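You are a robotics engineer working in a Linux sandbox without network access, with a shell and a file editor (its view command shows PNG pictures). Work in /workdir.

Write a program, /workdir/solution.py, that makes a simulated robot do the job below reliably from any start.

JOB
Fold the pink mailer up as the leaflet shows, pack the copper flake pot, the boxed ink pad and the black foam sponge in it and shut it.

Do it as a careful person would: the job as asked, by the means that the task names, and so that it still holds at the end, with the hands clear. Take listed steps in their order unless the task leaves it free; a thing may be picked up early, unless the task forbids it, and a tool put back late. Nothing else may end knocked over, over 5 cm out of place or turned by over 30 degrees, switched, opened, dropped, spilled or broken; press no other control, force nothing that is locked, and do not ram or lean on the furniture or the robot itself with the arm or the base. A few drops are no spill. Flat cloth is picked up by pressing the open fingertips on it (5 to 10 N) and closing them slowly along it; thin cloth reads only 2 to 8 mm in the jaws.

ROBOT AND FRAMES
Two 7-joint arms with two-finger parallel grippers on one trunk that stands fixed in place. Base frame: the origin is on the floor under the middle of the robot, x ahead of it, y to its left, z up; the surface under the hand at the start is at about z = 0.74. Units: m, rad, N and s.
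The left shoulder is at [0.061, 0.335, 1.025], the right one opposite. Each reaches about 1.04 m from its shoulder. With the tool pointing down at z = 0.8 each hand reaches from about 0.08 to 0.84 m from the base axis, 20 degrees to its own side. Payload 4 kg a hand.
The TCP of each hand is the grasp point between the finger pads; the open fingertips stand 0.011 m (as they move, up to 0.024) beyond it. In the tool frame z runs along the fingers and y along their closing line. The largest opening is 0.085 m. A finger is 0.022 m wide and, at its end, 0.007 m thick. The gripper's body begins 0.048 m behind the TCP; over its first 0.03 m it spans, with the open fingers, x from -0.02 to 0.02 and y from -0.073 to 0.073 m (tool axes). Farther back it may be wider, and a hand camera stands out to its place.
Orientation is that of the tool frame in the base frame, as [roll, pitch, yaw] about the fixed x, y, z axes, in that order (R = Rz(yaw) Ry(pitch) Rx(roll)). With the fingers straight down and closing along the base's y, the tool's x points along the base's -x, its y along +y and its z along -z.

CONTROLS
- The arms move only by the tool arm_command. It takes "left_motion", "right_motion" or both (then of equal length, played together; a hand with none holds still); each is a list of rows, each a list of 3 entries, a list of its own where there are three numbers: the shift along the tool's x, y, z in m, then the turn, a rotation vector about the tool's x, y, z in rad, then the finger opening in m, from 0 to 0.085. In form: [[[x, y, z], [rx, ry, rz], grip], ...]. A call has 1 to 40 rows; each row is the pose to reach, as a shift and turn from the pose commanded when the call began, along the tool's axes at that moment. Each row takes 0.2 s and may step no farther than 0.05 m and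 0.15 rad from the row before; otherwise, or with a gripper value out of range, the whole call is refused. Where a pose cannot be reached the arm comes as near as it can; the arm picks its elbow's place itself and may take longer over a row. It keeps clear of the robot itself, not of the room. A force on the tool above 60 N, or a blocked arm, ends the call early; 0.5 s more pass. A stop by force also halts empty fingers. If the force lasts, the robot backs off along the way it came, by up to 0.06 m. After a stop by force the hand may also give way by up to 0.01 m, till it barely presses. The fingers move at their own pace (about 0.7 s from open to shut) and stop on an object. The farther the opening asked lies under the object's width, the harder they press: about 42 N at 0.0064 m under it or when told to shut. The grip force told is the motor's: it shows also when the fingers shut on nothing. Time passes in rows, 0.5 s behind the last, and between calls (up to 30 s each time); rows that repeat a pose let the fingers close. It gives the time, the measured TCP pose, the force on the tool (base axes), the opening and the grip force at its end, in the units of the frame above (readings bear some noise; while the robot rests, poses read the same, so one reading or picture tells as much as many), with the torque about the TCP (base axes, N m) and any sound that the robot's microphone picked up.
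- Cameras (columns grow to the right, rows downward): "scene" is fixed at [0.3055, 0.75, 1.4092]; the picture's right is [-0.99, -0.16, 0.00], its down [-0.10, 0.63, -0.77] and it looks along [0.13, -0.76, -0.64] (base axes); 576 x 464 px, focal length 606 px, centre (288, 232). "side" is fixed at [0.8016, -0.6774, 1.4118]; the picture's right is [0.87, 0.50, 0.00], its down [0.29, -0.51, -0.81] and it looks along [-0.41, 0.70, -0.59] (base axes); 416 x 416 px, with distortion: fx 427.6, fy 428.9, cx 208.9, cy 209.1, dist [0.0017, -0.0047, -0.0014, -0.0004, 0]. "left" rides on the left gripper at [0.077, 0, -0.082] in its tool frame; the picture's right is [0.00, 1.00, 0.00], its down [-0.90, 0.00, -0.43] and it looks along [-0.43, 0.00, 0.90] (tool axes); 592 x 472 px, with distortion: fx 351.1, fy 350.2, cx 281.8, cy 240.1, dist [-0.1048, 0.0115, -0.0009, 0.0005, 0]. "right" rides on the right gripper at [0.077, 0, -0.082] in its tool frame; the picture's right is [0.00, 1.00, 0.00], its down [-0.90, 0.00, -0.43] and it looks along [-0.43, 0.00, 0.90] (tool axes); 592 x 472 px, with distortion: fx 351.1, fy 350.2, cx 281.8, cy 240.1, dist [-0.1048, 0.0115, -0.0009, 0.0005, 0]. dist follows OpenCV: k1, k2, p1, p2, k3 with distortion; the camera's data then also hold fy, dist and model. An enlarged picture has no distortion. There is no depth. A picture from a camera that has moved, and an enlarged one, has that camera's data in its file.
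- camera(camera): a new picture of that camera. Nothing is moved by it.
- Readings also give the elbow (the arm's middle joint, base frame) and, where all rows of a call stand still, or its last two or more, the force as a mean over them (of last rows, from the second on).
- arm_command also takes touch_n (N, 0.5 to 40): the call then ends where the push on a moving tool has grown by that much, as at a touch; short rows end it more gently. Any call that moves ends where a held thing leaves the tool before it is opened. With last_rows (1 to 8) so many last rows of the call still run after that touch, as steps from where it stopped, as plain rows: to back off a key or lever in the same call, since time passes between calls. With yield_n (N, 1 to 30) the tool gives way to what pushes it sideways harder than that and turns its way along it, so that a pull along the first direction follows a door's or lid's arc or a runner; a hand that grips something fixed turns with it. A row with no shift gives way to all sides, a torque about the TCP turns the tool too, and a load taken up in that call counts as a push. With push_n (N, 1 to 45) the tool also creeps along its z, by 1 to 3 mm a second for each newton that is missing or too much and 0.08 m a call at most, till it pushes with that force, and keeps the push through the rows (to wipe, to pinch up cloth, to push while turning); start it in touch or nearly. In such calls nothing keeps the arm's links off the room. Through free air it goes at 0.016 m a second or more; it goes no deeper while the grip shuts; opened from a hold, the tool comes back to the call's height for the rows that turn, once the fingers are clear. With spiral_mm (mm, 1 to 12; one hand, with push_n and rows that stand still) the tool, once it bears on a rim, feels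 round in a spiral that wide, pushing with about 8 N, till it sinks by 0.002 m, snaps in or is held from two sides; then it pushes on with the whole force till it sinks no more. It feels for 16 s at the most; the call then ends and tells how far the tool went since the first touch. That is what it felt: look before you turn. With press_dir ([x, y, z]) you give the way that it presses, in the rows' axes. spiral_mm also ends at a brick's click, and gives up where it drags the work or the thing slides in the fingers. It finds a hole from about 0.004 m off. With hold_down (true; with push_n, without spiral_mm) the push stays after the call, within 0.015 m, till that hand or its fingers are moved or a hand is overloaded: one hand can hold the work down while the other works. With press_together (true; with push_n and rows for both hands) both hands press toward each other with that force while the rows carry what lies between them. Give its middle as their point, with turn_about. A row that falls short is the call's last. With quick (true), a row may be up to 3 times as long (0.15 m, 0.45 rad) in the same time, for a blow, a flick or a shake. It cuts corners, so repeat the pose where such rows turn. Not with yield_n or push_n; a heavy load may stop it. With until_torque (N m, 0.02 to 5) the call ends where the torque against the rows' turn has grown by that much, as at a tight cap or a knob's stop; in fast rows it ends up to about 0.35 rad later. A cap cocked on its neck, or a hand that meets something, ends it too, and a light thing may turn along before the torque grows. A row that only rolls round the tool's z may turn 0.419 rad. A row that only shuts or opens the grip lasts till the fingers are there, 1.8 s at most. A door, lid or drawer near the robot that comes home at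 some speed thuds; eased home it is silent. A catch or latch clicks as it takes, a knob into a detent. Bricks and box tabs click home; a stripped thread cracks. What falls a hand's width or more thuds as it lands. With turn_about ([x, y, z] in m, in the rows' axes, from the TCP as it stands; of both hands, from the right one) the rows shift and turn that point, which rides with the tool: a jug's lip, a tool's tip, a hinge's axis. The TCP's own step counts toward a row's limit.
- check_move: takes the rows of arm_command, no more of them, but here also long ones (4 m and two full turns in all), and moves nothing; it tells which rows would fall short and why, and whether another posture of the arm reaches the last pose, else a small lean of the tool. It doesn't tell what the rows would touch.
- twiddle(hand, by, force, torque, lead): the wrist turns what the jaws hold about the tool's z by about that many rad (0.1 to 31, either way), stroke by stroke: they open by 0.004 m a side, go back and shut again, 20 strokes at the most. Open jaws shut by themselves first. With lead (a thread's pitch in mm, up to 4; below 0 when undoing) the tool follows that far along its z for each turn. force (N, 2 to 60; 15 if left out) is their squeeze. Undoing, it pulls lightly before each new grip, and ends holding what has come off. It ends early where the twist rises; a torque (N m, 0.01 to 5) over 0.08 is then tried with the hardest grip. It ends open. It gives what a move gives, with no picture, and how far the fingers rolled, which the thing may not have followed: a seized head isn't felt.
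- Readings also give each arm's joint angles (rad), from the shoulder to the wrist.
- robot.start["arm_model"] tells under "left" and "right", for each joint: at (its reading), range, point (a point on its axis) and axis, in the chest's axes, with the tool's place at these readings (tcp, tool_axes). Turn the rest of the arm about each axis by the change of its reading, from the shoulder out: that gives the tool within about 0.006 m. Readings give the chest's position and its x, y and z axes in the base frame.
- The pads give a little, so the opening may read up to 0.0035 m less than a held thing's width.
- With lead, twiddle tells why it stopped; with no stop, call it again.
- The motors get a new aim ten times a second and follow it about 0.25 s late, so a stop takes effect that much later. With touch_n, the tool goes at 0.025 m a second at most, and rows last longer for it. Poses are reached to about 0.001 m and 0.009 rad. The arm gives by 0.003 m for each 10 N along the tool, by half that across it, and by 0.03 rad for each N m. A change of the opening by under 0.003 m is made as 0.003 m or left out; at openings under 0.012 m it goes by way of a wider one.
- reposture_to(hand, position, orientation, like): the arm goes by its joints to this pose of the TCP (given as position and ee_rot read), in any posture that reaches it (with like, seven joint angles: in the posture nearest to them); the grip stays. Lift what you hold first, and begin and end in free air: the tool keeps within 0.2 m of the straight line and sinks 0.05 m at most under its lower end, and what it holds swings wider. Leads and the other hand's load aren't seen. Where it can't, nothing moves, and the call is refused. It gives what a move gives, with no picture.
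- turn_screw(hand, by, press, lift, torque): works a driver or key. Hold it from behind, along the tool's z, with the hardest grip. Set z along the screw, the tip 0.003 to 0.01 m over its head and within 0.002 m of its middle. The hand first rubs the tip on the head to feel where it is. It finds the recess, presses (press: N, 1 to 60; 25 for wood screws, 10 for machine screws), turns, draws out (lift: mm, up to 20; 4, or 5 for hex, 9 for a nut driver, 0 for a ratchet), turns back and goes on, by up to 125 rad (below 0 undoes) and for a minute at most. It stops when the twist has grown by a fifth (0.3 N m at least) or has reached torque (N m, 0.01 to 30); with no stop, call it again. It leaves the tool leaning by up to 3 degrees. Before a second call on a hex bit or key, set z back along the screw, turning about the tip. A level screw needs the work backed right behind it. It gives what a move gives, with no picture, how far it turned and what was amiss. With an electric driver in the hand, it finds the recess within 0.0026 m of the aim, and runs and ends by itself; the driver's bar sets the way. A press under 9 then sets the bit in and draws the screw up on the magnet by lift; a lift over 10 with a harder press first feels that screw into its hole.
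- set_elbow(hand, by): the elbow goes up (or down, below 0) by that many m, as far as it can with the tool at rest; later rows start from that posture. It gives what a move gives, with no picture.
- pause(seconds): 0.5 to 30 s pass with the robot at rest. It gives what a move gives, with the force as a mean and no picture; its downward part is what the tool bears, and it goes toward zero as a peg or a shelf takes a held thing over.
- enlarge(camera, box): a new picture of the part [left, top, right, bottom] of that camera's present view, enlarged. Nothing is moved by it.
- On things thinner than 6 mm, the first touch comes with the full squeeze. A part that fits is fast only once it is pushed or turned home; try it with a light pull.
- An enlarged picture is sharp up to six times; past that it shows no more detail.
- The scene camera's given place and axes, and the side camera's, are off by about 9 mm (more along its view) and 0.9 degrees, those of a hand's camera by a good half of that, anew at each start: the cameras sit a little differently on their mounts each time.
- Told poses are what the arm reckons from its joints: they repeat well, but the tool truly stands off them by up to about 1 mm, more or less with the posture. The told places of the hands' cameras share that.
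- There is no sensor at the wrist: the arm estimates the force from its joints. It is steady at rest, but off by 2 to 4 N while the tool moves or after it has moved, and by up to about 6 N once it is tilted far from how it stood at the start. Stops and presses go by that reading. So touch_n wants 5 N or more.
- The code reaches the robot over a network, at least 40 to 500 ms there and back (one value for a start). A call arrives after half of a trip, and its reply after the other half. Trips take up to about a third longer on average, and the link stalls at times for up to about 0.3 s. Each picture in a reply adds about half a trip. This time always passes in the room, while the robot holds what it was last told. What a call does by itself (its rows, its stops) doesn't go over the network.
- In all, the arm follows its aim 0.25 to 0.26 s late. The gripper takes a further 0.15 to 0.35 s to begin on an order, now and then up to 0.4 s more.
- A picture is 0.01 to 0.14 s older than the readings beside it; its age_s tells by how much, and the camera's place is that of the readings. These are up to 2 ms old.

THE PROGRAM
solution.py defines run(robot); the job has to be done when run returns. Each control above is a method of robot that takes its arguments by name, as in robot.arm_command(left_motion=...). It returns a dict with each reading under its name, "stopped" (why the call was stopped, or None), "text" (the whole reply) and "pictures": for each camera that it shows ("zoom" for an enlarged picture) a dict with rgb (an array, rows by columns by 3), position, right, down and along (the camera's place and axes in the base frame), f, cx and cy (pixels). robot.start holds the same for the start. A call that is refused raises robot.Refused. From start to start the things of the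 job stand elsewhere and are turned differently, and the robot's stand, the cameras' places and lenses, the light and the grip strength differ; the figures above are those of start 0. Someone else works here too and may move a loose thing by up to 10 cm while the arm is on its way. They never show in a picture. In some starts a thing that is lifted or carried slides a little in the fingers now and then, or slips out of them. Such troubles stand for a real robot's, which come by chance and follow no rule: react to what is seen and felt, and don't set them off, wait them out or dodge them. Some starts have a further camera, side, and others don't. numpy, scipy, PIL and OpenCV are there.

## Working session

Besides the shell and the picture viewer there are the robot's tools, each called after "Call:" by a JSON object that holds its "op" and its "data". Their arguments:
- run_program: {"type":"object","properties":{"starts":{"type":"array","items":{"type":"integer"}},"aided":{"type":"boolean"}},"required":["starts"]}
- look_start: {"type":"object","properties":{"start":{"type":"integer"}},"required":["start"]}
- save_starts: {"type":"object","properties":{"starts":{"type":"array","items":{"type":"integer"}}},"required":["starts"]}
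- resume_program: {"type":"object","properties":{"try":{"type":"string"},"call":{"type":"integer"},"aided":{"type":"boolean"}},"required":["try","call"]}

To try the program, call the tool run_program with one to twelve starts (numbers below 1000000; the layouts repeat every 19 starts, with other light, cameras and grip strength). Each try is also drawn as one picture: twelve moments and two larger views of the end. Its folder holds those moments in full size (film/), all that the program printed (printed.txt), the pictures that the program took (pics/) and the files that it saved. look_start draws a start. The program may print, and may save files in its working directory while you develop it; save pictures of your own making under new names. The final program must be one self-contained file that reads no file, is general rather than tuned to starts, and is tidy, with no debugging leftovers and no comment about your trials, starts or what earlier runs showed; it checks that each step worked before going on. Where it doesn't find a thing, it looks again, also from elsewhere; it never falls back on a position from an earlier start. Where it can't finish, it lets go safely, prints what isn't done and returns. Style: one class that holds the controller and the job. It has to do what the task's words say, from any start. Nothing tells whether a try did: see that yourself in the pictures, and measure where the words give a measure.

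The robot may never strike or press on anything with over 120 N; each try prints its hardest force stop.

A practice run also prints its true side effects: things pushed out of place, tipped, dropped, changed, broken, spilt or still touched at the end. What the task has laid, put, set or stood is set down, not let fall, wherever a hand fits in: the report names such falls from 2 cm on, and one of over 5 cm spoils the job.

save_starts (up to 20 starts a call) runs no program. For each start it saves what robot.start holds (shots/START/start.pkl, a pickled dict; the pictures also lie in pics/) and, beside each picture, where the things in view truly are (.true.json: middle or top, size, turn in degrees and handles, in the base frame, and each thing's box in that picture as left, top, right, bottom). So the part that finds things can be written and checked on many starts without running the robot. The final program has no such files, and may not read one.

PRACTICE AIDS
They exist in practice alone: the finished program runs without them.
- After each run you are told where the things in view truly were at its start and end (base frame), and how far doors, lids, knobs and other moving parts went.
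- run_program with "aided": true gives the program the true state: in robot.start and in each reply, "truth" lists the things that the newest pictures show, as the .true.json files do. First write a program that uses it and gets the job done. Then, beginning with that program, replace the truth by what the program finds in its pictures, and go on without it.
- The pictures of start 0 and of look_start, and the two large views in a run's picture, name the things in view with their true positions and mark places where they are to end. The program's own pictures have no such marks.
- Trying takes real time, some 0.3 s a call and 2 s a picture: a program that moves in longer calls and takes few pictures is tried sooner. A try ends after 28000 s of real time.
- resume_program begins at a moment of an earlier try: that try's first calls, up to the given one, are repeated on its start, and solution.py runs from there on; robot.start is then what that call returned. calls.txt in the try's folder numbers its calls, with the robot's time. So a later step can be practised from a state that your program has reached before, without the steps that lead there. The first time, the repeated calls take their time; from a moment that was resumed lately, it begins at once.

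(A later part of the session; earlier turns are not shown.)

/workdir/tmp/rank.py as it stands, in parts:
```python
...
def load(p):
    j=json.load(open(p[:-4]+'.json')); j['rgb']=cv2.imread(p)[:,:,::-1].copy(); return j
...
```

View /workdir/tmp/ends_084.png

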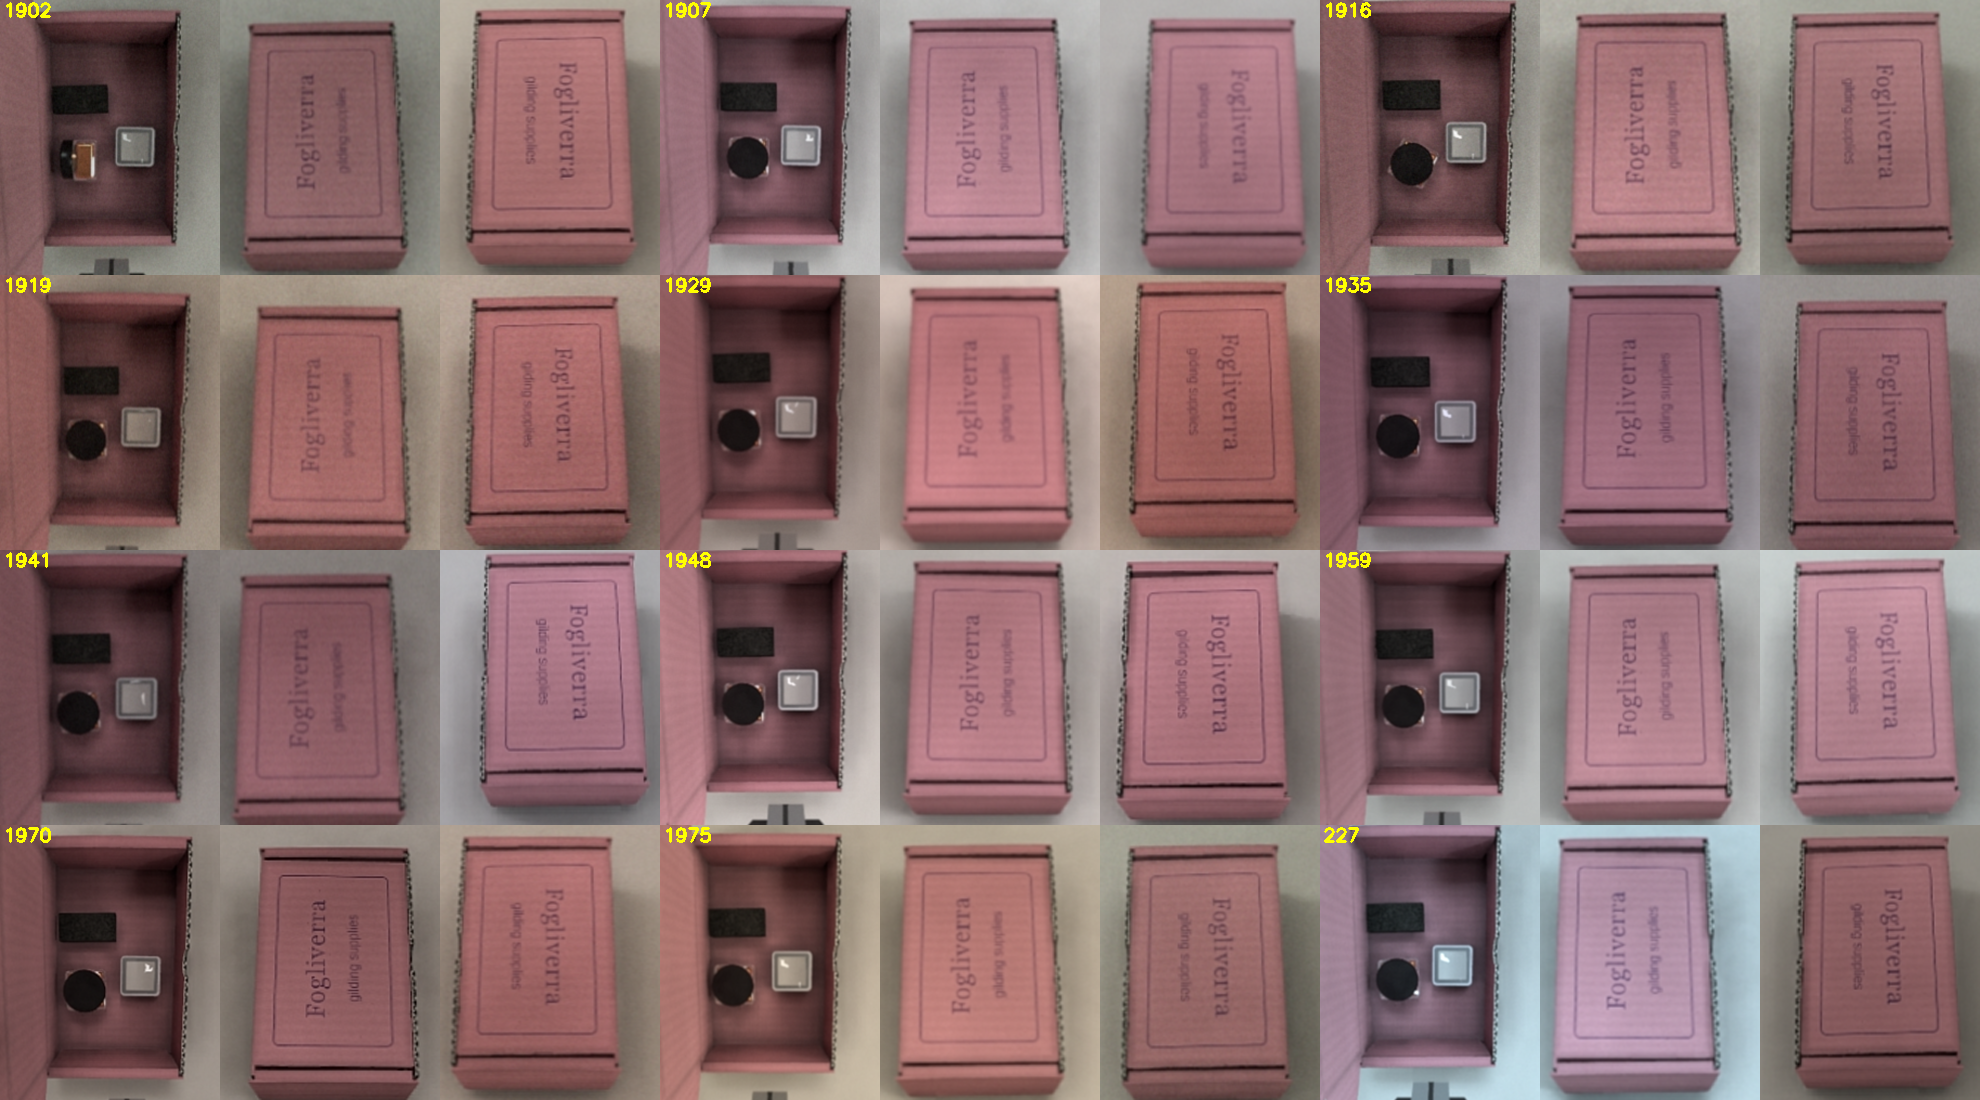

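View /workdir/tmp/ends_077.png

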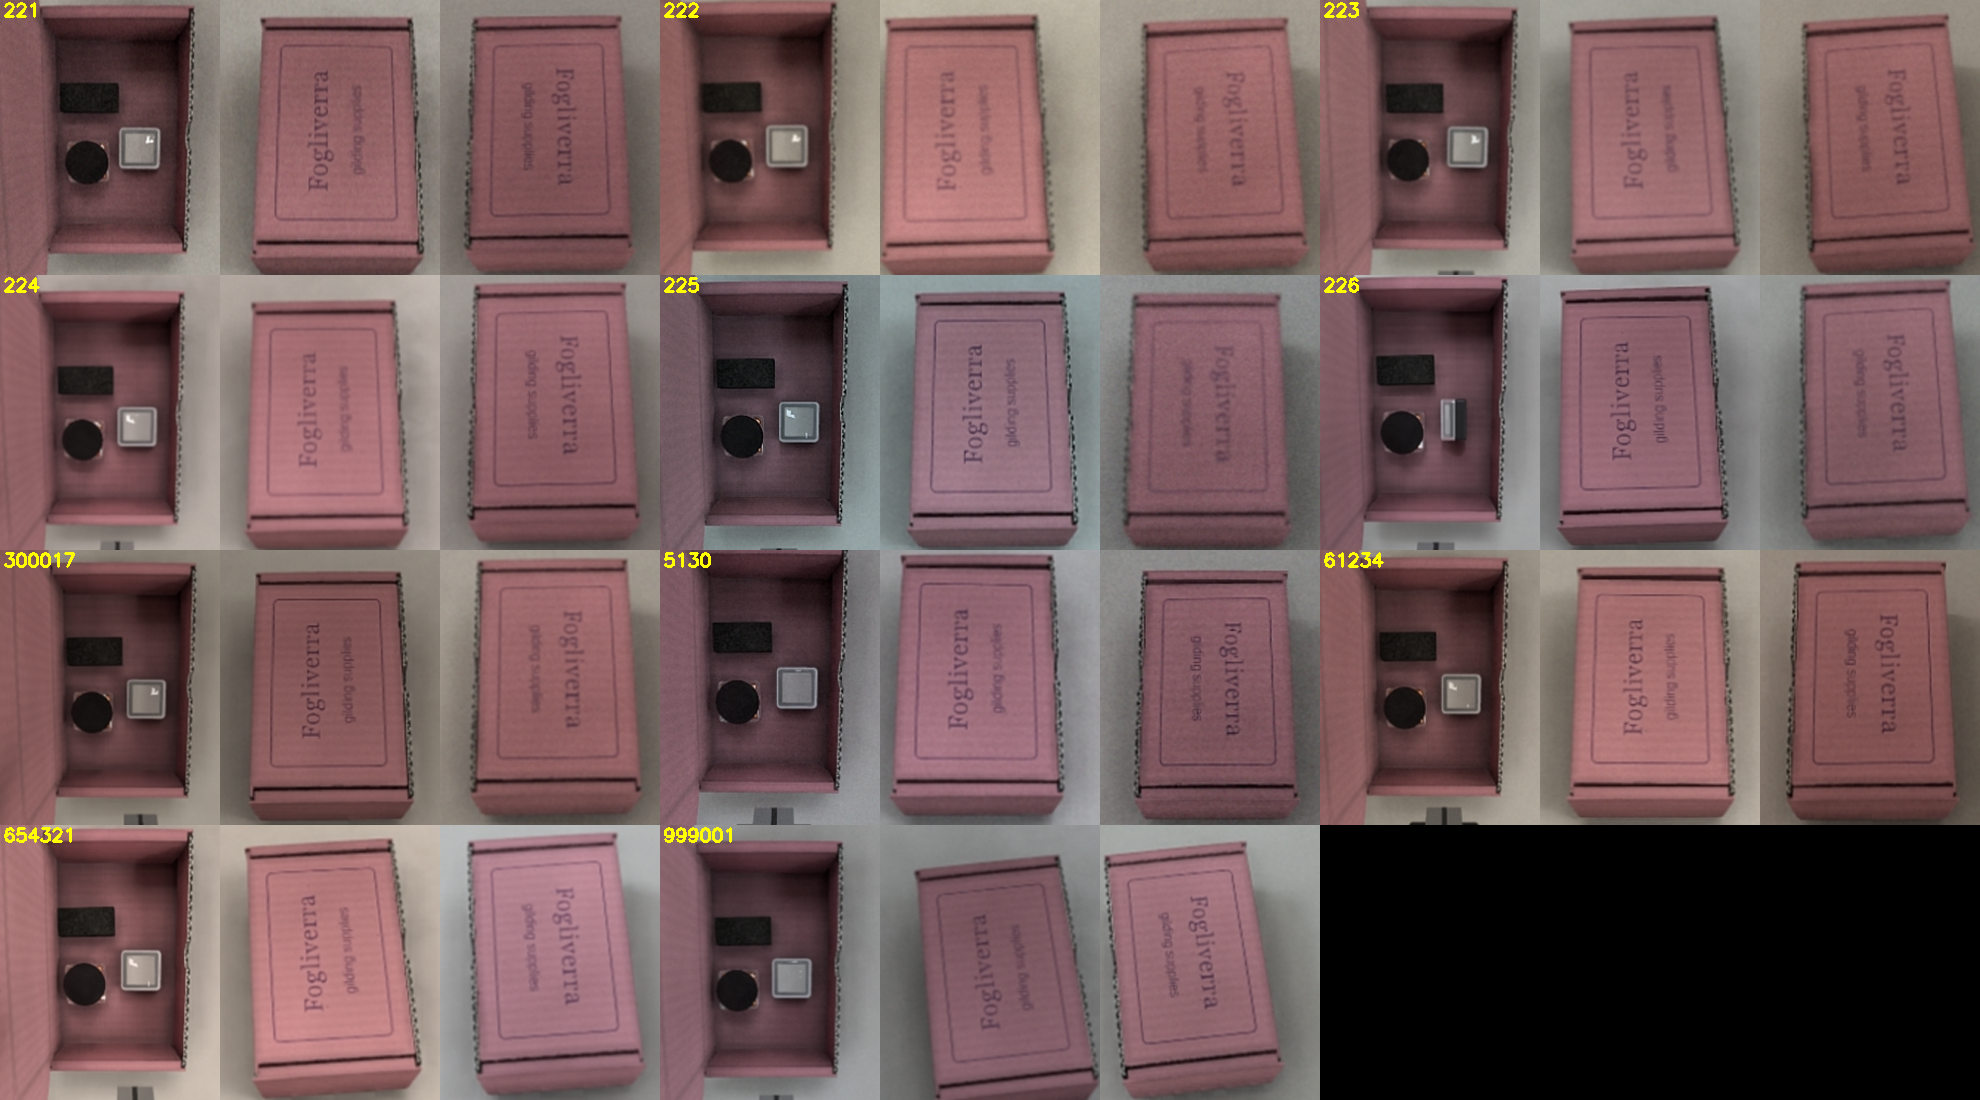

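```bash
cd /workdir && python3 - <<'E'
import cv2,glob,numpy as np,json
P=sorted(glob.glob('runs/084_start1916/pics/*_left.png'),key=lambda p:int(p.split('/')[-1].split('_')[0]))
J=[json.load(open(p[:-4]+'.json')) for p in P]
k=[i for i,j in enumerate(J) if j['along'][2]<-0.9 and abs(j['position'][1])<0.08 and i>12][0]
I=[]
for p in P[k-2:k+6]:
    im=cv2.resize(cv2.imread(p),(395,315)); cv2.putText(im,p.split('/')[-1],(3,16),0,0.6,(0,255,255),2); I.append(im)
cv2.imwrite('tmp/s1916.png',np.vstack([np.hstack(I[:4]),np.hstack(I[4:])]))
E
diff solution.py dev/final_080.py && diff solution.py runs/084_start1948/solution.py && echo "solution.py is the version that was run"; grep -nE "open\(|truth|pickle|imwrite|np\.load|#D" solution.py; python3 -m pyflakes solution.py 2>&1 | head
```

```text
solution.py is the version that was run
python3.13: No module named pyflakes
```

View /workdir/tmp/s1916.png

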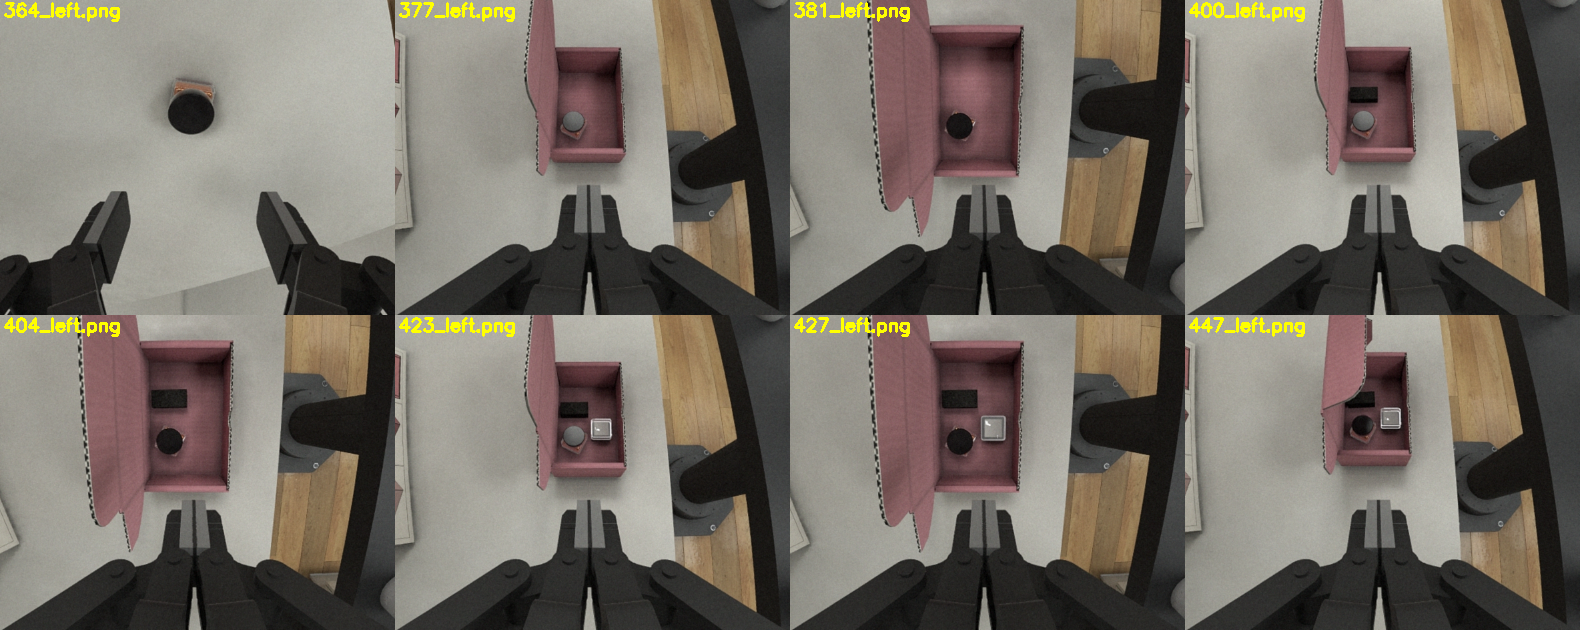

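```bash
cd /workdir && python3 - <<'E'
import glob,json,numpy as np
for st in ('084_start1916','084_start1902'):
    P=sorted(glob.glob('runs/%s/pics/*.png'%st),key=lambda p:int(p.split('/')[-1].split('_')[0]))[4:]
    C=[l.split() for l in open('runs/%s/calls.txt'%st)]
    cams=[i for i,c in enumerate(C) if c[-1]=='camera']; M=dict(zip(cams,P))
    top=[i for i in cams if i>150 and 'left' in M[i] and (j:=json.load(open(M[i][:-4]+'.json')))['along'][2]<-0.9 and abs(j['position'][1])<0.08]
    print(st,len(cams),len(P),'looks into the box:',[M[i].split('/')[-1] for i in top])
    for i in range(top[0]-24,top[0]+1):
        print(C[i][0],'%.1f'%(float(C[i][1])-float(C[i-1][1])),C[i][-1][:5],(M[i].split('/')[-1],np.round(json.load(open(M[i][:-4]+'.json'))['position'],2).tolist()) if i in M else '',end=' | ')
    print()
E
```

```text
084_start1916 68 68 looks into the box: ['381_left.png', '404_left.png', '427_left.png']
309 0.2 camer ('356_right.png', [0.49, -0.18, 1.15]) | 310 2.4 arm_c  | 311 1.1 repos  | 312 1.6 repos  | 313 2.0 arm_c  | 314 0.2 camer ('361_left.png', [0.52, 0.41, 0.99]) | 315 0.3 check  | 316 2.5 arm_c  | 317 0.1 camer ('364_left.png', [0.46, 0.36, 0.94]) | 318 1.3 arm_c  | 319 2.0 arm_c  | 320 2.0 arm_c  | 321 5.1 arm_c  | 322 1.9 arm_c  | 323 1.2 arm_c  | 324 4.2 arm_c  | 325 1.0 arm_c  | 326 1.0 repos  | 327 0.9 repos  | 328 2.4 arm_c  | 329 0.2 camer ('377_left.png', [0.5, 0.18, 1.15]) | 330 0.2 camer ('378_right.png', [0.5, -0.18, 1.15]) | 331 2.5 arm_c  | 332 2.4 arm_c  | 333 0.1 camer ('381_left.png', [0.49, 0.0, 1.11]) | 
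084_start1902 73 73 looks into the box: ['352_left.png', '379_left.png', '403_left.png', '426_left.png']
282 0.4 camer ('327_right.png', [0.49, -0.18, 1.15]) | 283 2.6 arm_c  | 284 1.2 repos  | 285 1.0 repos  | 286 2.0 arm_c  | 287 0.2 camer ('332_left.png', [0.42, 0.41, 0.99]) | 288 0.5 check  | 289 2.6 arm_c  | 290 0.2 camer ('335_left.png', [0.48, 0.36, 0.94]) | 291 1.4 arm_c  | 292 2.2 arm_c  | 293 2.1 arm_c  | 294 3.6 arm_c  | 295 1.8 arm_c  | 296 1.1 arm_c  | 297 2.7 arm_c  | 298 1.2 arm_c  | 299 1.1 repos  | 300 0.9 repos  | 301 2.6 arm_c  | 302 0.2 camer ('348_left.png', [0.5, 0.18, 1.15]) | 303 0.4 camer ('349_right.png', [0.5, -0.18, 1.15]) | 304 2.7 arm_c  | 305 2.7 arm_c  | 306 0.2 camer ('352_left.png', [0.49, 0.0, 1.11]) | 
```

Call:
{"op": "run_program", "data": {"starts": [82100,82103,82104,82105,82107,82108,82110,82111,82113,82114,82116]}}

```text
start 82100: the program ran to its end; ended at 921 s after 430 calls; force stops 0; side effects: none; picture: runs/085_start82100/film.png
truly, at the start (base frame, m): pink mailer middle [0.463, 0.064, 0.741], turned -85.0 degrees; copper flake pot middle [0.45, 0.391, 0.756], turned -172.0 degrees; pink mailer inside top [0.467, 0.065, 0.743], turned -85.0 degrees; boxed ink pad middle [0.396, -0.232, 0.751], turned 68.0 degrees; black foam sponge middle [0.531, -0.199, 0.749]; pink mailer right inner wall middle [0.479, -0.129, 0.741], turned to 0.0 degrees (shut 90.0, open 0.0); pink mailer right wall top middle [0.476, -0.095, 0.741], turned to 0.0 degrees (shut 90.0, open 0.0); pink mailer right outer wall middle [0.474, -0.06, 0.741], turned to -0.0 degrees (shut 90.0, open 0.0); pink mailer right back ear middle [0.559, -0.043, 0.741], turned to 0.0 degrees (shut 90.0, open 0.0); pink mailer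 right front ear middle [0.386, -0.057, 0.741], turned to -0.0 degrees (shut 90.0, open 0.0); pink mailer left inner wall middle [0.447, 0.258, 0.741], turned to 0.0 degrees (shut 90.0, open 0.0); pink mailer left wall top middle [0.45, 0.224, 0.741], turned to 0.0 degrees (shut 90.0, open 0.0); pink mailer left outer wall middle [0.452, 0.189, 0.741], turned to -0.0 degrees (shut 90.0, open 0.0); pink mailer right lid wing middle [0.646, -0.026, 0.741], turned to 0.0 degrees (shut 90.0, open 0.0); pink mailer left back ear middle [0.54, 0.186, 0.741], turned to 0.0 degrees (shut 90.0, open 0.0); pink mailer left front ear middle [0.367, 0.172, 0.741], turned to -0.0 degrees (shut 90.0, open 0.0)
truly, at the end (base frame, m): pink mailer middle [0.496, 0.003, 0.741], turned -89.0 degrees; copper flake pot middle [0.52, 0.027, 0.759], turned 94.0 degrees; pink mailer inside top [0.5, 0.003, 0.743], turned -89.0 degrees; boxed ink pad middle [0.47, 0.014, 0.754], turned 92.0 degrees; black foam sponge middle [0.52, -0.027, 0.752]; pink mailer left wall top middle [0.495, 0.093, 0.804], turned to 92.7 degrees (shut 90.0, open 0.0); pink mailer right wall top middle [0.498, -0.087, 0.804], turned to 93.3 degrees (shut 90.0, open 0.0); pink mailer left front ear middle [0.463, 0.093, 0.772], turned to 89.5 degrees (shut 90.0, open 0.0); pink mailer left outer wall middle [0.495, 0.097, 0.773], turned to 89.6 degrees (shut 90.0, open 0.0); pink mailer right front ear middle [0.466, -0.088, 0.772], turned to 89.5 degrees (shut 90.0, open 0.0); pink mailer left lid wing middle [0.495, 0.083, 0.781], turned to 95.4 degrees (shut 90.0, open 0.0); pink mailer left inner wall middle [0.495, 0.09, 0.773], turned to 86.6 degrees (shut 90.0, open 0.0); pink mailer right outer wall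 middle [0.498, -0.09, 0.773], turned to 89.6 degrees (shut 90.0, open 0.0); pink mailer right inner wall middle [0.498, -0.083, 0.773], turned to 86.1 degrees (shut 90.0, open 0.0); pink mailer right lid wing middle [0.498, -0.077, 0.781], turned to 95.5 degrees (shut 90.0, open 0.0); pink mailer left back ear middle [0.526, 0.094, 0.771], turned to 89.5 degrees (shut 90.0, open 0.0)
truly, parts that move: pink mailer right inner wall turns from 90 (shut) to 0 (open) degrees: 0 at the start, 0 to 122.8 on the way, 86.1 at the end; pink mailer right wall top turns from 90 (shut) to 0 (open) degrees: 0 at the start, 0 to 94.5 on the way, 93.3 at the end; pink mailer right outer wall turns from 90 (shut) to 0 (open) degrees: -0 at the start, -0 to 94 on the way, 89.6 at the end; pink mailer right back ear turns from 90 (shut) to 0 (open) degrees: 0 at the start, -0.6 to 172 on the way, 89.5 at the end; pink mailer right front ear turns from 90 (shut) to 0 (open) degrees: -0 at the start, -33.6 to 172 on the way, 89.5 at the end; pink mailer left inner wall turns from 90 (shut) to 0 (open) degrees: 0 at the start, 0 to 107.7 on the way, 86.6 at the end; pink mailer left wall top turns from 90 (shut) to 0 (open) degrees: 0 at the start, 0 to 98.1 on the way, 92.7 at the end; pink mailer left outer wall turns from 90 (shut) to 0 (open) degrees: -0 at the start, -0.1 to 90.4 on the way, 89.6 at the end
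The mailer is folded, packed and shut.

start 82103: the program ran to its end; ended at 885 s after 405 calls; force stops 0; side effects: none; picture: runs/085_start82103/film.png
truly, at the start (base frame, m): pink mailer middle [0.545, -0.068, 0.741], turned -105.0 degrees; copper flake pot middle [0.484, 0.289, 0.756], turned 171.0 degrees; pink mailer inside top [0.548, -0.069, 0.743], turned -105.0 degrees; boxed ink pad middle [0.432, -0.32, 0.751], turned -36.0 degrees; black foam sponge middle [0.615, -0.355, 0.749]; pink mailer right inner wall middle [0.496, -0.256, 0.741], turned to 0.0 degrees (shut 90.0, open 0.0); pink mailer right wall top middle [0.504, -0.223, 0.741], turned to 0.0 degrees (shut 90.0, open 0.0); pink mailer left front ear middle [0.49, 0.065, 0.741], turned to -0.0 degrees (shut 90.0, open 0.0); pink mailer right outer wall middle [0.513, -0.189, 0.741], turned to -0.0 degrees (shut 90.0, open 0.0); pink mailer right front ear middle [0.432, -0.158, 0.741], turned to -0.0 degrees (shut 90.0, open 0.0); pink mailer right back ear middle [0.6, -0.202, 0.741], turned to 0.0 degrees (shut 90.0, open 0.0); pink mailer left outer wall middle [0.576, 0.053, 0.741], turned to -0.0 degrees (shut 90.0, open 0.0); pink mailer left wall top middle [0.585, 0.086, 0.741], turned to 0.0 degrees (shut 90.0, open 0.0); pink mailer front wall middle [0.46, -0.046, 0.741], turned to 0.0 degrees (shut 90.0, open 0.0); pink mailer left inner wall middle [0.593, 0.119, 0.741], turned to 0.0 degrees (shut 90.0, open 0.0); pink mailer right lid wing middle [0.687, -0.214, 0.741], turned to 0.0 degrees (shut 90.0, open 0.0)
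truly, at the end (base frame, m): pink mailer middle [0.501, 0.006, 0.741], turned -90.0 degrees; copper flake pot middle [0.524, 0.028, 0.759], turned 89.0 degrees; pink mailer inside top [0.505, 0.006, 0.743], turned -90.0 degrees; boxed ink pad middle [0.474, 0.018, 0.754], turned 0.0 degrees; black foam sponge middle [0.525, -0.026, 0.752]; pink mailer left wall top middle [0.5, 0.096, 0.804], turned to 90.9 degrees (shut 90.0, open 0.0); pink mailer right wall top middle [0.501, -0.085, 0.804], turned to 91.6 degrees (shut 90.0, open 0.0); pink mailer left front ear middle [0.468, 0.095, 0.772], turned to 89.5 degrees (shut 90.0, open 0.0); pink mailer left outer wall middle [0.5, 0.099, 0.773], turned to 89.6 degrees (shut 90.0, open 0.0); pink mailer left inner wall middle [0.5, 0.092, 0.773], turned to 88.4 degrees (shut 90.0, open 0.0); pink mailer left lid wing middle [0.501, 0.085, 0.78], turned to 95.9 degrees (shut 90.0, open 0.0); pink mailer right front ear middle [0.47, -0.085, 0.772], turned to 89.5 degrees (shut 90.0, open 0.0); pink mailer right outer wall middle [0.501, -0.088, 0.773], turned to 89.6 degrees (shut 90.0, open 0.0); pink mailer left back ear middle [0.531, 0.096, 0.771], turned to 89.5 degrees (shut 90.0, open 0.0); pink mailer right inner wall middle [0.501, -0.081, 0.773], turned to 87.8 degrees (shut 90.0, open 0.0); pink mailer right lid wing middle [0.502, -0.074, 0.78], turned to 95.8 degrees (shut 90.0, open 0.0)
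truly, parts that move: pink mailer right inner wall turns from 90 (shut) to 0 (open) degrees: 0 at the start, 0 to 120.4 on the way, 87.8 at the end; pink mailer right wall top turns from 90 (shut) to 0 (open) degrees: 0 at the start, 0 to 92.9 on the way, 91.6 at the end; pink mailer left front ear turns from 90 (shut) to 0 (open) degrees: -0 at the start, -35.6 to 172 on the way, 89.5 at the end; pink mailer right outer wall turns from 90 (shut) to 0 (open) degrees: -0 at the start, -0 to 93.6 on the way, 89.6 at the end; pink mailer right front ear turns from 90 (shut) to 0 (open) degrees: -0 at the start, -35.6 to 172 on the way, 89.5 at the end; pink mailer right back ear turns from 90 (shut) to 0 (open) degrees: 0 at the start, -0.3 to 172 on the way, 89.5 at the end; pink mailer left outer wall turns from 90 (shut) to 0 (open) degrees: -0 at the start, -0.2 to 90.4 on the way, 89.6 at the end; pink mailer left wall top turns from 90 (shut) to 0 (open) degrees: 0 at the start, 0 to 98.6 on the way, 90.9 at the end
The mailer is folded, packed and shut.

start 82104: the program ran to its end; ended at 888 s after 427 calls; force stops 0; side effects: none; picture: runs/085_start82104/film.png
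truly, at the start (base frame, m): pink mailer middle [0.49, 0.059, 0.741], turned -66.0 degrees; copper flake pot middle [0.413, 0.369, 0.756], turned 44.0 degrees; pink mailer inside top [0.494, 0.061, 0.743], turned -66.0 degrees; boxed ink pad middle [0.415, -0.223, 0.751], turned 173.0 degrees; black foam sponge middle [0.549, -0.234, 0.749]; pink mailer left back ear middle [0.522, 0.199, 0.741], turned to 0.0 degrees (shut 90.0, open 0.0); pink mailer left inner wall middle [0.411, 0.236, 0.741], turned to 0.0 degrees (shut 90.0, open 0.0); pink mailer left wall top middle [0.425, 0.205, 0.741], turned to 0.0 degrees (shut 90.0, open 0.0); pink mailer left outer wall middle [0.439, 0.173, 0.741], turned to -0.0 degrees (shut 90.0, open 0.0); pink mailer left lid wing middle [0.607, 0.227, 0.741], turned to 0.0 degrees (shut 90.0, open 0.0); pink mailer right front ear middle [0.458, -0.081, 0.741], turned to -0.0 degrees (shut 90.0, open 0.0); pink mailer left front ear middle [0.364, 0.129, 0.741], turned to -0.0 degrees (shut 90.0, open 0.0); pink mailer back wall middle [0.571, 0.095, 0.741], turned to -0.0 degrees (shut 90.0, open 0.0); pink mailer right wall top middle [0.556, -0.087, 0.741], turned to 0.0 degrees (shut 90.0, open 0.0); pink mailer right outer wall middle [0.541, -0.055, 0.741], turned to -0.0 degrees (shut 90.0, open 0.0); pink mailer right inner wall middle [0.57, -0.118, 0.741], turned to 0.0 degrees (shut 90.0, open 0.0)
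truly, at the end (base frame, m): pink mailer middle [0.495, 0.004, 0.741], turned -90.0 degrees; copper flake pot middle [0.521, 0.028, 0.759], turned -91.0 degrees; pink mailer inside top [0.499, 0.004, 0.743], turned -90.0 degrees; boxed ink pad middle [0.47, 0.014, 0.754], turned -89.0 degrees; black foam sponge middle [0.519, -0.03, 0.752]; pink mailer left wall top middle [0.495, 0.094, 0.804], turned to 92.5 degrees (shut 90.0, open 0.0); pink mailer right wall top middle [0.496, -0.086, 0.804], turned to 92.0 degrees (shut 90.0, open 0.0); pink mailer left front ear middle [0.463, 0.094, 0.772], turned to 89.5 degrees (shut 90.0, open 0.0); pink mailer left outer wall middle [0.495, 0.098, 0.773], turned to 89.6 degrees (shut 90.0, open 0.0); pink mailer right front ear middle [0.464, -0.086, 0.772], turned to 89.5 degrees (shut 90.0, open 0.0); pink mailer left inner wall middle [0.495, 0.091, 0.773], turned to 86.8 degrees (shut 90.0, open 0.0); pink mailer left lid wing middle [0.495, 0.084, 0.78], turned to 95.2 degrees (shut 90.0, open 0.0); pink mailer right outer wall middle [0.496, -0.089, 0.773], turned to 89.6 degrees (shut 90.0, open 0.0); pink mailer left back ear middle [0.526, 0.095, 0.771], turned to 89.5 degrees (shut 90.0, open 0.0); pink mailer right inner wall middle [0.496, -0.082, 0.773], turned to 87.3 degrees (shut 90.0, open 0.0); pink mailer right lid wing middle [0.496, -0.076, 0.78], turned to 95.0 degrees (shut 90.0, open 0.0)
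truly, parts that move: pink mailer left back ear turns from 90 (shut) to 0 (open) degrees: 0 at the start, -1.3 to 172 on the way, 89.5 at the end; pink mailer left inner wall turns from 90 (shut) to 0 (open) degrees: 0 at the start, 0 to 107.7 on the way, 86.8 at the end; pink mailer left wall top turns from 90 (shut) to 0 (open) degrees: 0 at the start, 0 to 98.2 on the way, 92.5 at the end; pink mailer left outer wall turns from 90 (shut) to 0 (open) degrees: -0 at the start, -0 to 90.4 on the way, 89.6 at the end; pink mailer left lid wing turns from 90 (shut) to 0 (open) degrees: 0 at the start, -2.3 to 172 on the way, 95.2 at the end; pink mailer right front ear turns from 90 (shut) to 0 (open) degrees: -0 at the start, -34 to 172 on the way, 89.5 at the end; pink mailer left front ear turns from 90 (shut) to 0 (open) degrees: -0 at the start, -34 to 172 on the way, 89.5 at the end; pink mailer back wall turns from 90 (shut) to 0 (open) degrees: -0 at the start, -0.4 to 137.1 on the way, 91 at the end
The mailer is folded, packed and shut.

start 82105: the program ran to its end; ended at 886 s after 424 calls; force stops 0; side effects: none; picture: runs/085_start82105/film.png
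truly, at the start (base frame, m): pink mailer middle [0.542, -0.06, 0.741], turned -48.0 degrees; copper flake pot middle [0.501, 0.26, 0.756], turned 159.0 degrees; pink mailer inside top [0.545, -0.058, 0.743], turned -48.0 degrees; boxed ink pad middle [0.452, -0.386, 0.751], turned 104.0 degrees; black foam sponge middle [0.588, -0.396, 0.749]; pink mailer left inner wall middle [0.411, 0.083, 0.741], turned to 0.0 degrees (shut 90.0, open 0.0); pink mailer left wall top middle [0.434, 0.058, 0.741], turned to 0.0 degrees (shut 90.0, open 0.0); pink mailer left outer wall middle [0.458, 0.032, 0.741], turned to -0.0 degrees (shut 90.0, open 0.0); pink mailer left back ear middle [0.528, 0.083, 0.741], turned to 0.0 degrees (shut 90.0, open 0.0); pink mailer right front ear middle [0.556, -0.204, 0.741], turned to -0.0 degrees (shut 90.0, open 0.0); pink mailer left lid wing middle [0.6, 0.135, 0.741], turned to 0.0 degrees (shut 90.0, open 0.0); pink mailer left front ear middle [0.401, -0.034, 0.741], turned to -0.0 degrees (shut 90.0, open 0.0); pink mailer front wall middle [0.477, -0.119, 0.741], turned to 0.0 degrees (shut 90.0, open 0.0); pink mailer back wall middle [0.607, -0.001, 0.741], turned to -0.0 degrees (shut 90.0, open 0.0); pink mailer right wall top middle [0.65, -0.178, 0.741], turned to 0.0 degrees (shut 90.0, open 0.0); pink mailer right inner wall middle [0.673, -0.204, 0.741], turned to 0.0 degrees (shut 90.0, open 0.0)
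truly, at the end (base frame, m): pink mailer middle [0.495, 0.005, 0.741], turned -90.0 degrees; copper flake pot middle [0.519, 0.027, 0.759], turned 91.0 degrees; boxed ink pad middle [0.468, 0.015, 0.754], turned 180.0 degrees; pink mailer left wall top middle [0.495, 0.095, 0.804], turned to 90.6 degrees (shut 90.0, open 0.0); pink mailer right wall top middle [0.496, -0.085, 0.804], turned to 93.6 degrees (shut 90.0, open 0.0); pink mailer left front ear middle [0.463, 0.095, 0.772], turned to 89.5 degrees (shut 90.0, open 0.0); pink mailer left outer wall middle [0.494, 0.098, 0.773], turned to 89.6 degrees (shut 90.0, open 0.0); pink mailer left inner wall middle [0.495, 0.091, 0.773], turned to 88.7 degrees (shut 90.0, open 0.0); pink mailer left lid wing middle [0.495, 0.085, 0.781], turned to 95.2 degrees (shut 90.0, open 0.0); pink mailer right outer wall middle [0.496, -0.089, 0.773], turned to 89.6 degrees (shut 90.0, open 0.0); pink mailer left back ear middle [0.525, 0.095, 0.771], turned to 89.5 degrees (shut 90.0, open 0.0); pink mailer right lid wing middle [0.496, -0.075, 0.781], turned to 94.9 degrees (shut 90.0, open 0.0); pink mailer right inner wall middle [0.496, -0.082, 0.773], turned to 85.8 degrees (shut 90.0, open 0.0); pink mailer right back ear middle [0.527, -0.085, 0.771], turned to 89.5 degrees (shut 90.0, open 0.0); pink mailer lid middle [0.495, 0.005, 0.804], turned to 89.6 degrees (shut 90.0, open 0.0); pink mailer tuck flap middle [0.441, 0.004, 0.775], turned to 90.0 degrees (shut 90.0, open 0.0)
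truly, parts that move: pink mailer left inner wall turns from 90 (shut) to 0 (open) degrees: 0 at the start, 0 to 107.7 on the way, 88.7 at the end; pink mailer left wall top turns from 90 (shut) to 0 (open) degrees: 0 at the start, 0 to 98.7 on the way, 90.6 at the end; pink mailer left outer wall turns from 90 (shut) to 0 (open) degrees: -0 at the start, -0 to 90.4 on the way, 89.6 at the end; pink mailer left back ear turns from 90 (shut) to 0 (open) degrees: 0 at the start, -1.3 to 172 on the way, 89.5 at the end; pink mailer right front ear turns from 90 (shut) to 0 (open) degrees: -0 at the start, -34.1 to 172 on the way, 89.5 at the end; pink mailer left lid wing turns from 90 (shut) to 0 (open) degrees: 0 at the start, -2.1 to 172 on the way, 95.2 at the end; pink mailer left front ear turns from 90 (shut) to 0 (open) degrees: -0 at the start, -34.1 to 172 on the way, 89.5 at the end; pink mailer front wall turns from 90 (shut) to 0 (open) degrees: 0 at the start, 0 to 150.1 on the way, 89.2 at the end
The mailer is folded, packed and shut.

start 82107: the program ran to its end; ended at 894 s after 427 calls; force stops 0; side effects: none; picture: runs/085_start82107/film.png
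truly, at the start (base frame, m): pink mailer middle [0.376, 0.015, 0.741], turned -89.0 degrees; copper flake pot middle [0.301, 0.36, 0.756], turned 168.0 degrees; pink mailer inside top [0.38, 0.015, 0.743], turned -89.0 degrees; boxed ink pad middle [0.312, -0.302, 0.751], turned -135.0 degrees; black foam sponge middle [0.442, -0.252, 0.749]; pink mailer left back ear middle [0.46, 0.132, 0.741], turned to 0.0 degrees (shut 90.0, open 0.0); pink mailer left lid wing middle [0.548, 0.125, 0.741], turned to 0.0 degrees (shut 90.0, open 0.0); pink mailer left inner wall middle [0.371, 0.209, 0.741], turned to 0.0 degrees (shut 90.0, open 0.0); pink mailer left wall top middle [0.372, 0.175, 0.741], turned to 0.0 degrees (shut 90.0, open 0.0); pink mailer left outer wall middle [0.373, 0.14, 0.741], turned to -0.0 degrees (shut 90.0, open 0.0); pink mailer right inner wall middle [0.381, -0.179, 0.741], turned to 0.0 degrees (shut 90.0, open 0.0); pink mailer right back ear middle [0.466, -0.098, 0.741], turned to 0.0 degrees (shut 90.0, open 0.0); pink mailer right wall top middle [0.38, -0.145, 0.741], turned to 0.0 degrees (shut 90.0, open 0.0); pink mailer right lid wing middle [0.554, -0.086, 0.741], turned to 0.0 degrees (shut 90.0, open 0.0); pink mailer right outer wall middle [0.379, -0.11, 0.741], turned to -0.0 degrees (shut 90.0, open 0.0); pink mailer back wall middle [0.464, 0.017, 0.741], turned to -0.0 degrees (shut 90.0, open 0.0)
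truly, at the end (base frame, m): pink mailer middle [0.496, 0.005, 0.741], turned -90.0 degrees; copper flake pot middle [0.52, 0.027, 0.759], turned 93.0 degrees; pink mailer inside top [0.5, 0.005, 0.743], turned -90.0 degrees; boxed ink pad middle [0.47, 0.016, 0.754], turned -90.0 degrees; black foam sponge middle [0.518, -0.027, 0.752]; pink mailer left wall top middle [0.496, 0.095, 0.804], turned to 92.5 degrees (shut 90.0, open 0.0); pink mailer right wall top middle [0.496, -0.085, 0.804], turned to 91.0 degrees (shut 90.0, open 0.0); pink mailer left front ear middle [0.464, 0.095, 0.772], turned to 89.5 degrees (shut 90.0, open 0.0); pink mailer left outer wall middle [0.496, 0.098, 0.773], turned to 89.6 degrees (shut 90.0, open 0.0); pink mailer right front ear middle [0.464, -0.085, 0.772], turned to 89.5 degrees (shut 90.0, open 0.0); pink mailer left inner wall middle [0.496, 0.091, 0.773], turned to 86.8 degrees (shut 90.0, open 0.0); pink mailer left lid wing middle [0.497, 0.085, 0.78], turned to 95.7 degrees (shut 90.0, open 0.0); pink mailer right outer wall middle [0.496, -0.089, 0.773], turned to 89.6 degrees (shut 90.0, open 0.0); pink mailer left back ear middle [0.527, 0.095, 0.771], turned to 89.5 degrees (shut 90.0, open 0.0); pink mailer right inner wall middle [0.496, -0.082, 0.773], turned to 88.4 degrees (shut 90.0, open 0.0); pink mailer right lid wing middle [0.496, -0.075, 0.78], turned to 95.4 degrees (shut 90.0, open 0.0)
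truly, parts that move: pink mailer left back ear turns from 90 (shut) to 0 (open) degrees: 0 at the start, -1.3 to 172 on the way, 89.5 at the end; pink mailer left lid wing turns from 90 (shut) to 0 (open) degrees: 0 at the start, -0.1 to 172 on the way, 95.7 at the end; pink mailer left inner wall turns from 90 (shut) to 0 (open) degrees: 0 at the start, 0 to 107.2 on the way, 86.8 at the end; pink mailer left wall top turns from 90 (shut) to 0 (open) degrees: 0 at the start, 0 to 99 on the way, 92.5 at the end; pink mailer left outer wall turns from 90 (shut) to 0 (open) degrees: -0 at the start, -0.2 to 90.4 on the way, 89.6 at the end; pink mailer right inner wall turns from 90 (shut) to 0 (open) degrees: 0 at the start, 0 to 119.3 on the way, 88.4 at the end; pink mailer right back ear turns from 90 (shut) to 0 (open) degrees: 0 at the start, -0.6 to 172 on the way, 89.5 at the end; pink mailer right wall top turns from 90 (shut) to 0 (open) degrees: 0 at the start, 0 to 92.3 on the way, 91 at the end
While trying to pack the boxed ink pad: the fingers missed the boxed ink pad
The mailer is folded, packed and shut.

start 82108: the program ran to its end; ended at 1096 s after 442 calls; force stops 0; side effects: none; picture: runs/085_start82108/film.png
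truly, at the start (base frame, m): pink mailer middle [0.569, -0.043, 0.741], turned -40.0 degrees; copper flake pot middle [0.433, 0.236, 0.756], turned -45.0 degrees; pink mailer inside top [0.571, -0.04, 0.743], turned -40.0 degrees; boxed ink pad middle [0.468, -0.38, 0.751], turned 83.0 degrees; black foam sponge middle [0.584, -0.318, 0.749]; pink mailer right front ear middle [0.6, -0.183, 0.741], turned to -0.0 degrees (shut 90.0, open 0.0); pink mailer front wall middle [0.512, -0.11, 0.741], turned to 0.0 degrees (shut 90.0, open 0.0); pink mailer right wall top middle [0.69, -0.146, 0.741], turned to 0.0 degrees (shut 90.0, open 0.0); pink mailer right outer wall middle [0.664, -0.124, 0.741], turned to -0.0 degrees (shut 90.0, open 0.0); pink mailer right inner wall middle [0.716, -0.168, 0.741], turned to 0.0 degrees (shut 90.0, open 0.0); pink mailer left wall top middle [0.447, 0.061, 0.741], turned to 0.0 degrees (shut 90.0, open 0.0); pink mailer left inner wall middle [0.421, 0.083, 0.741], turned to 0.0 degrees (shut 90.0, open 0.0); pink mailer left outer wall middle [0.473, 0.038, 0.741], turned to -0.0 degrees (shut 90.0, open 0.0); pink mailer left back ear middle [0.537, 0.098, 0.741], turned to 0.0 degrees (shut 90.0, open 0.0); pink mailer left front ear middle [0.425, -0.034, 0.741], turned to -0.0 degrees (shut 90.0, open 0.0); pink mailer left lid wing middle [0.601, 0.159, 0.741], turned to 0.0 degrees (shut 90.0, open 0.0)
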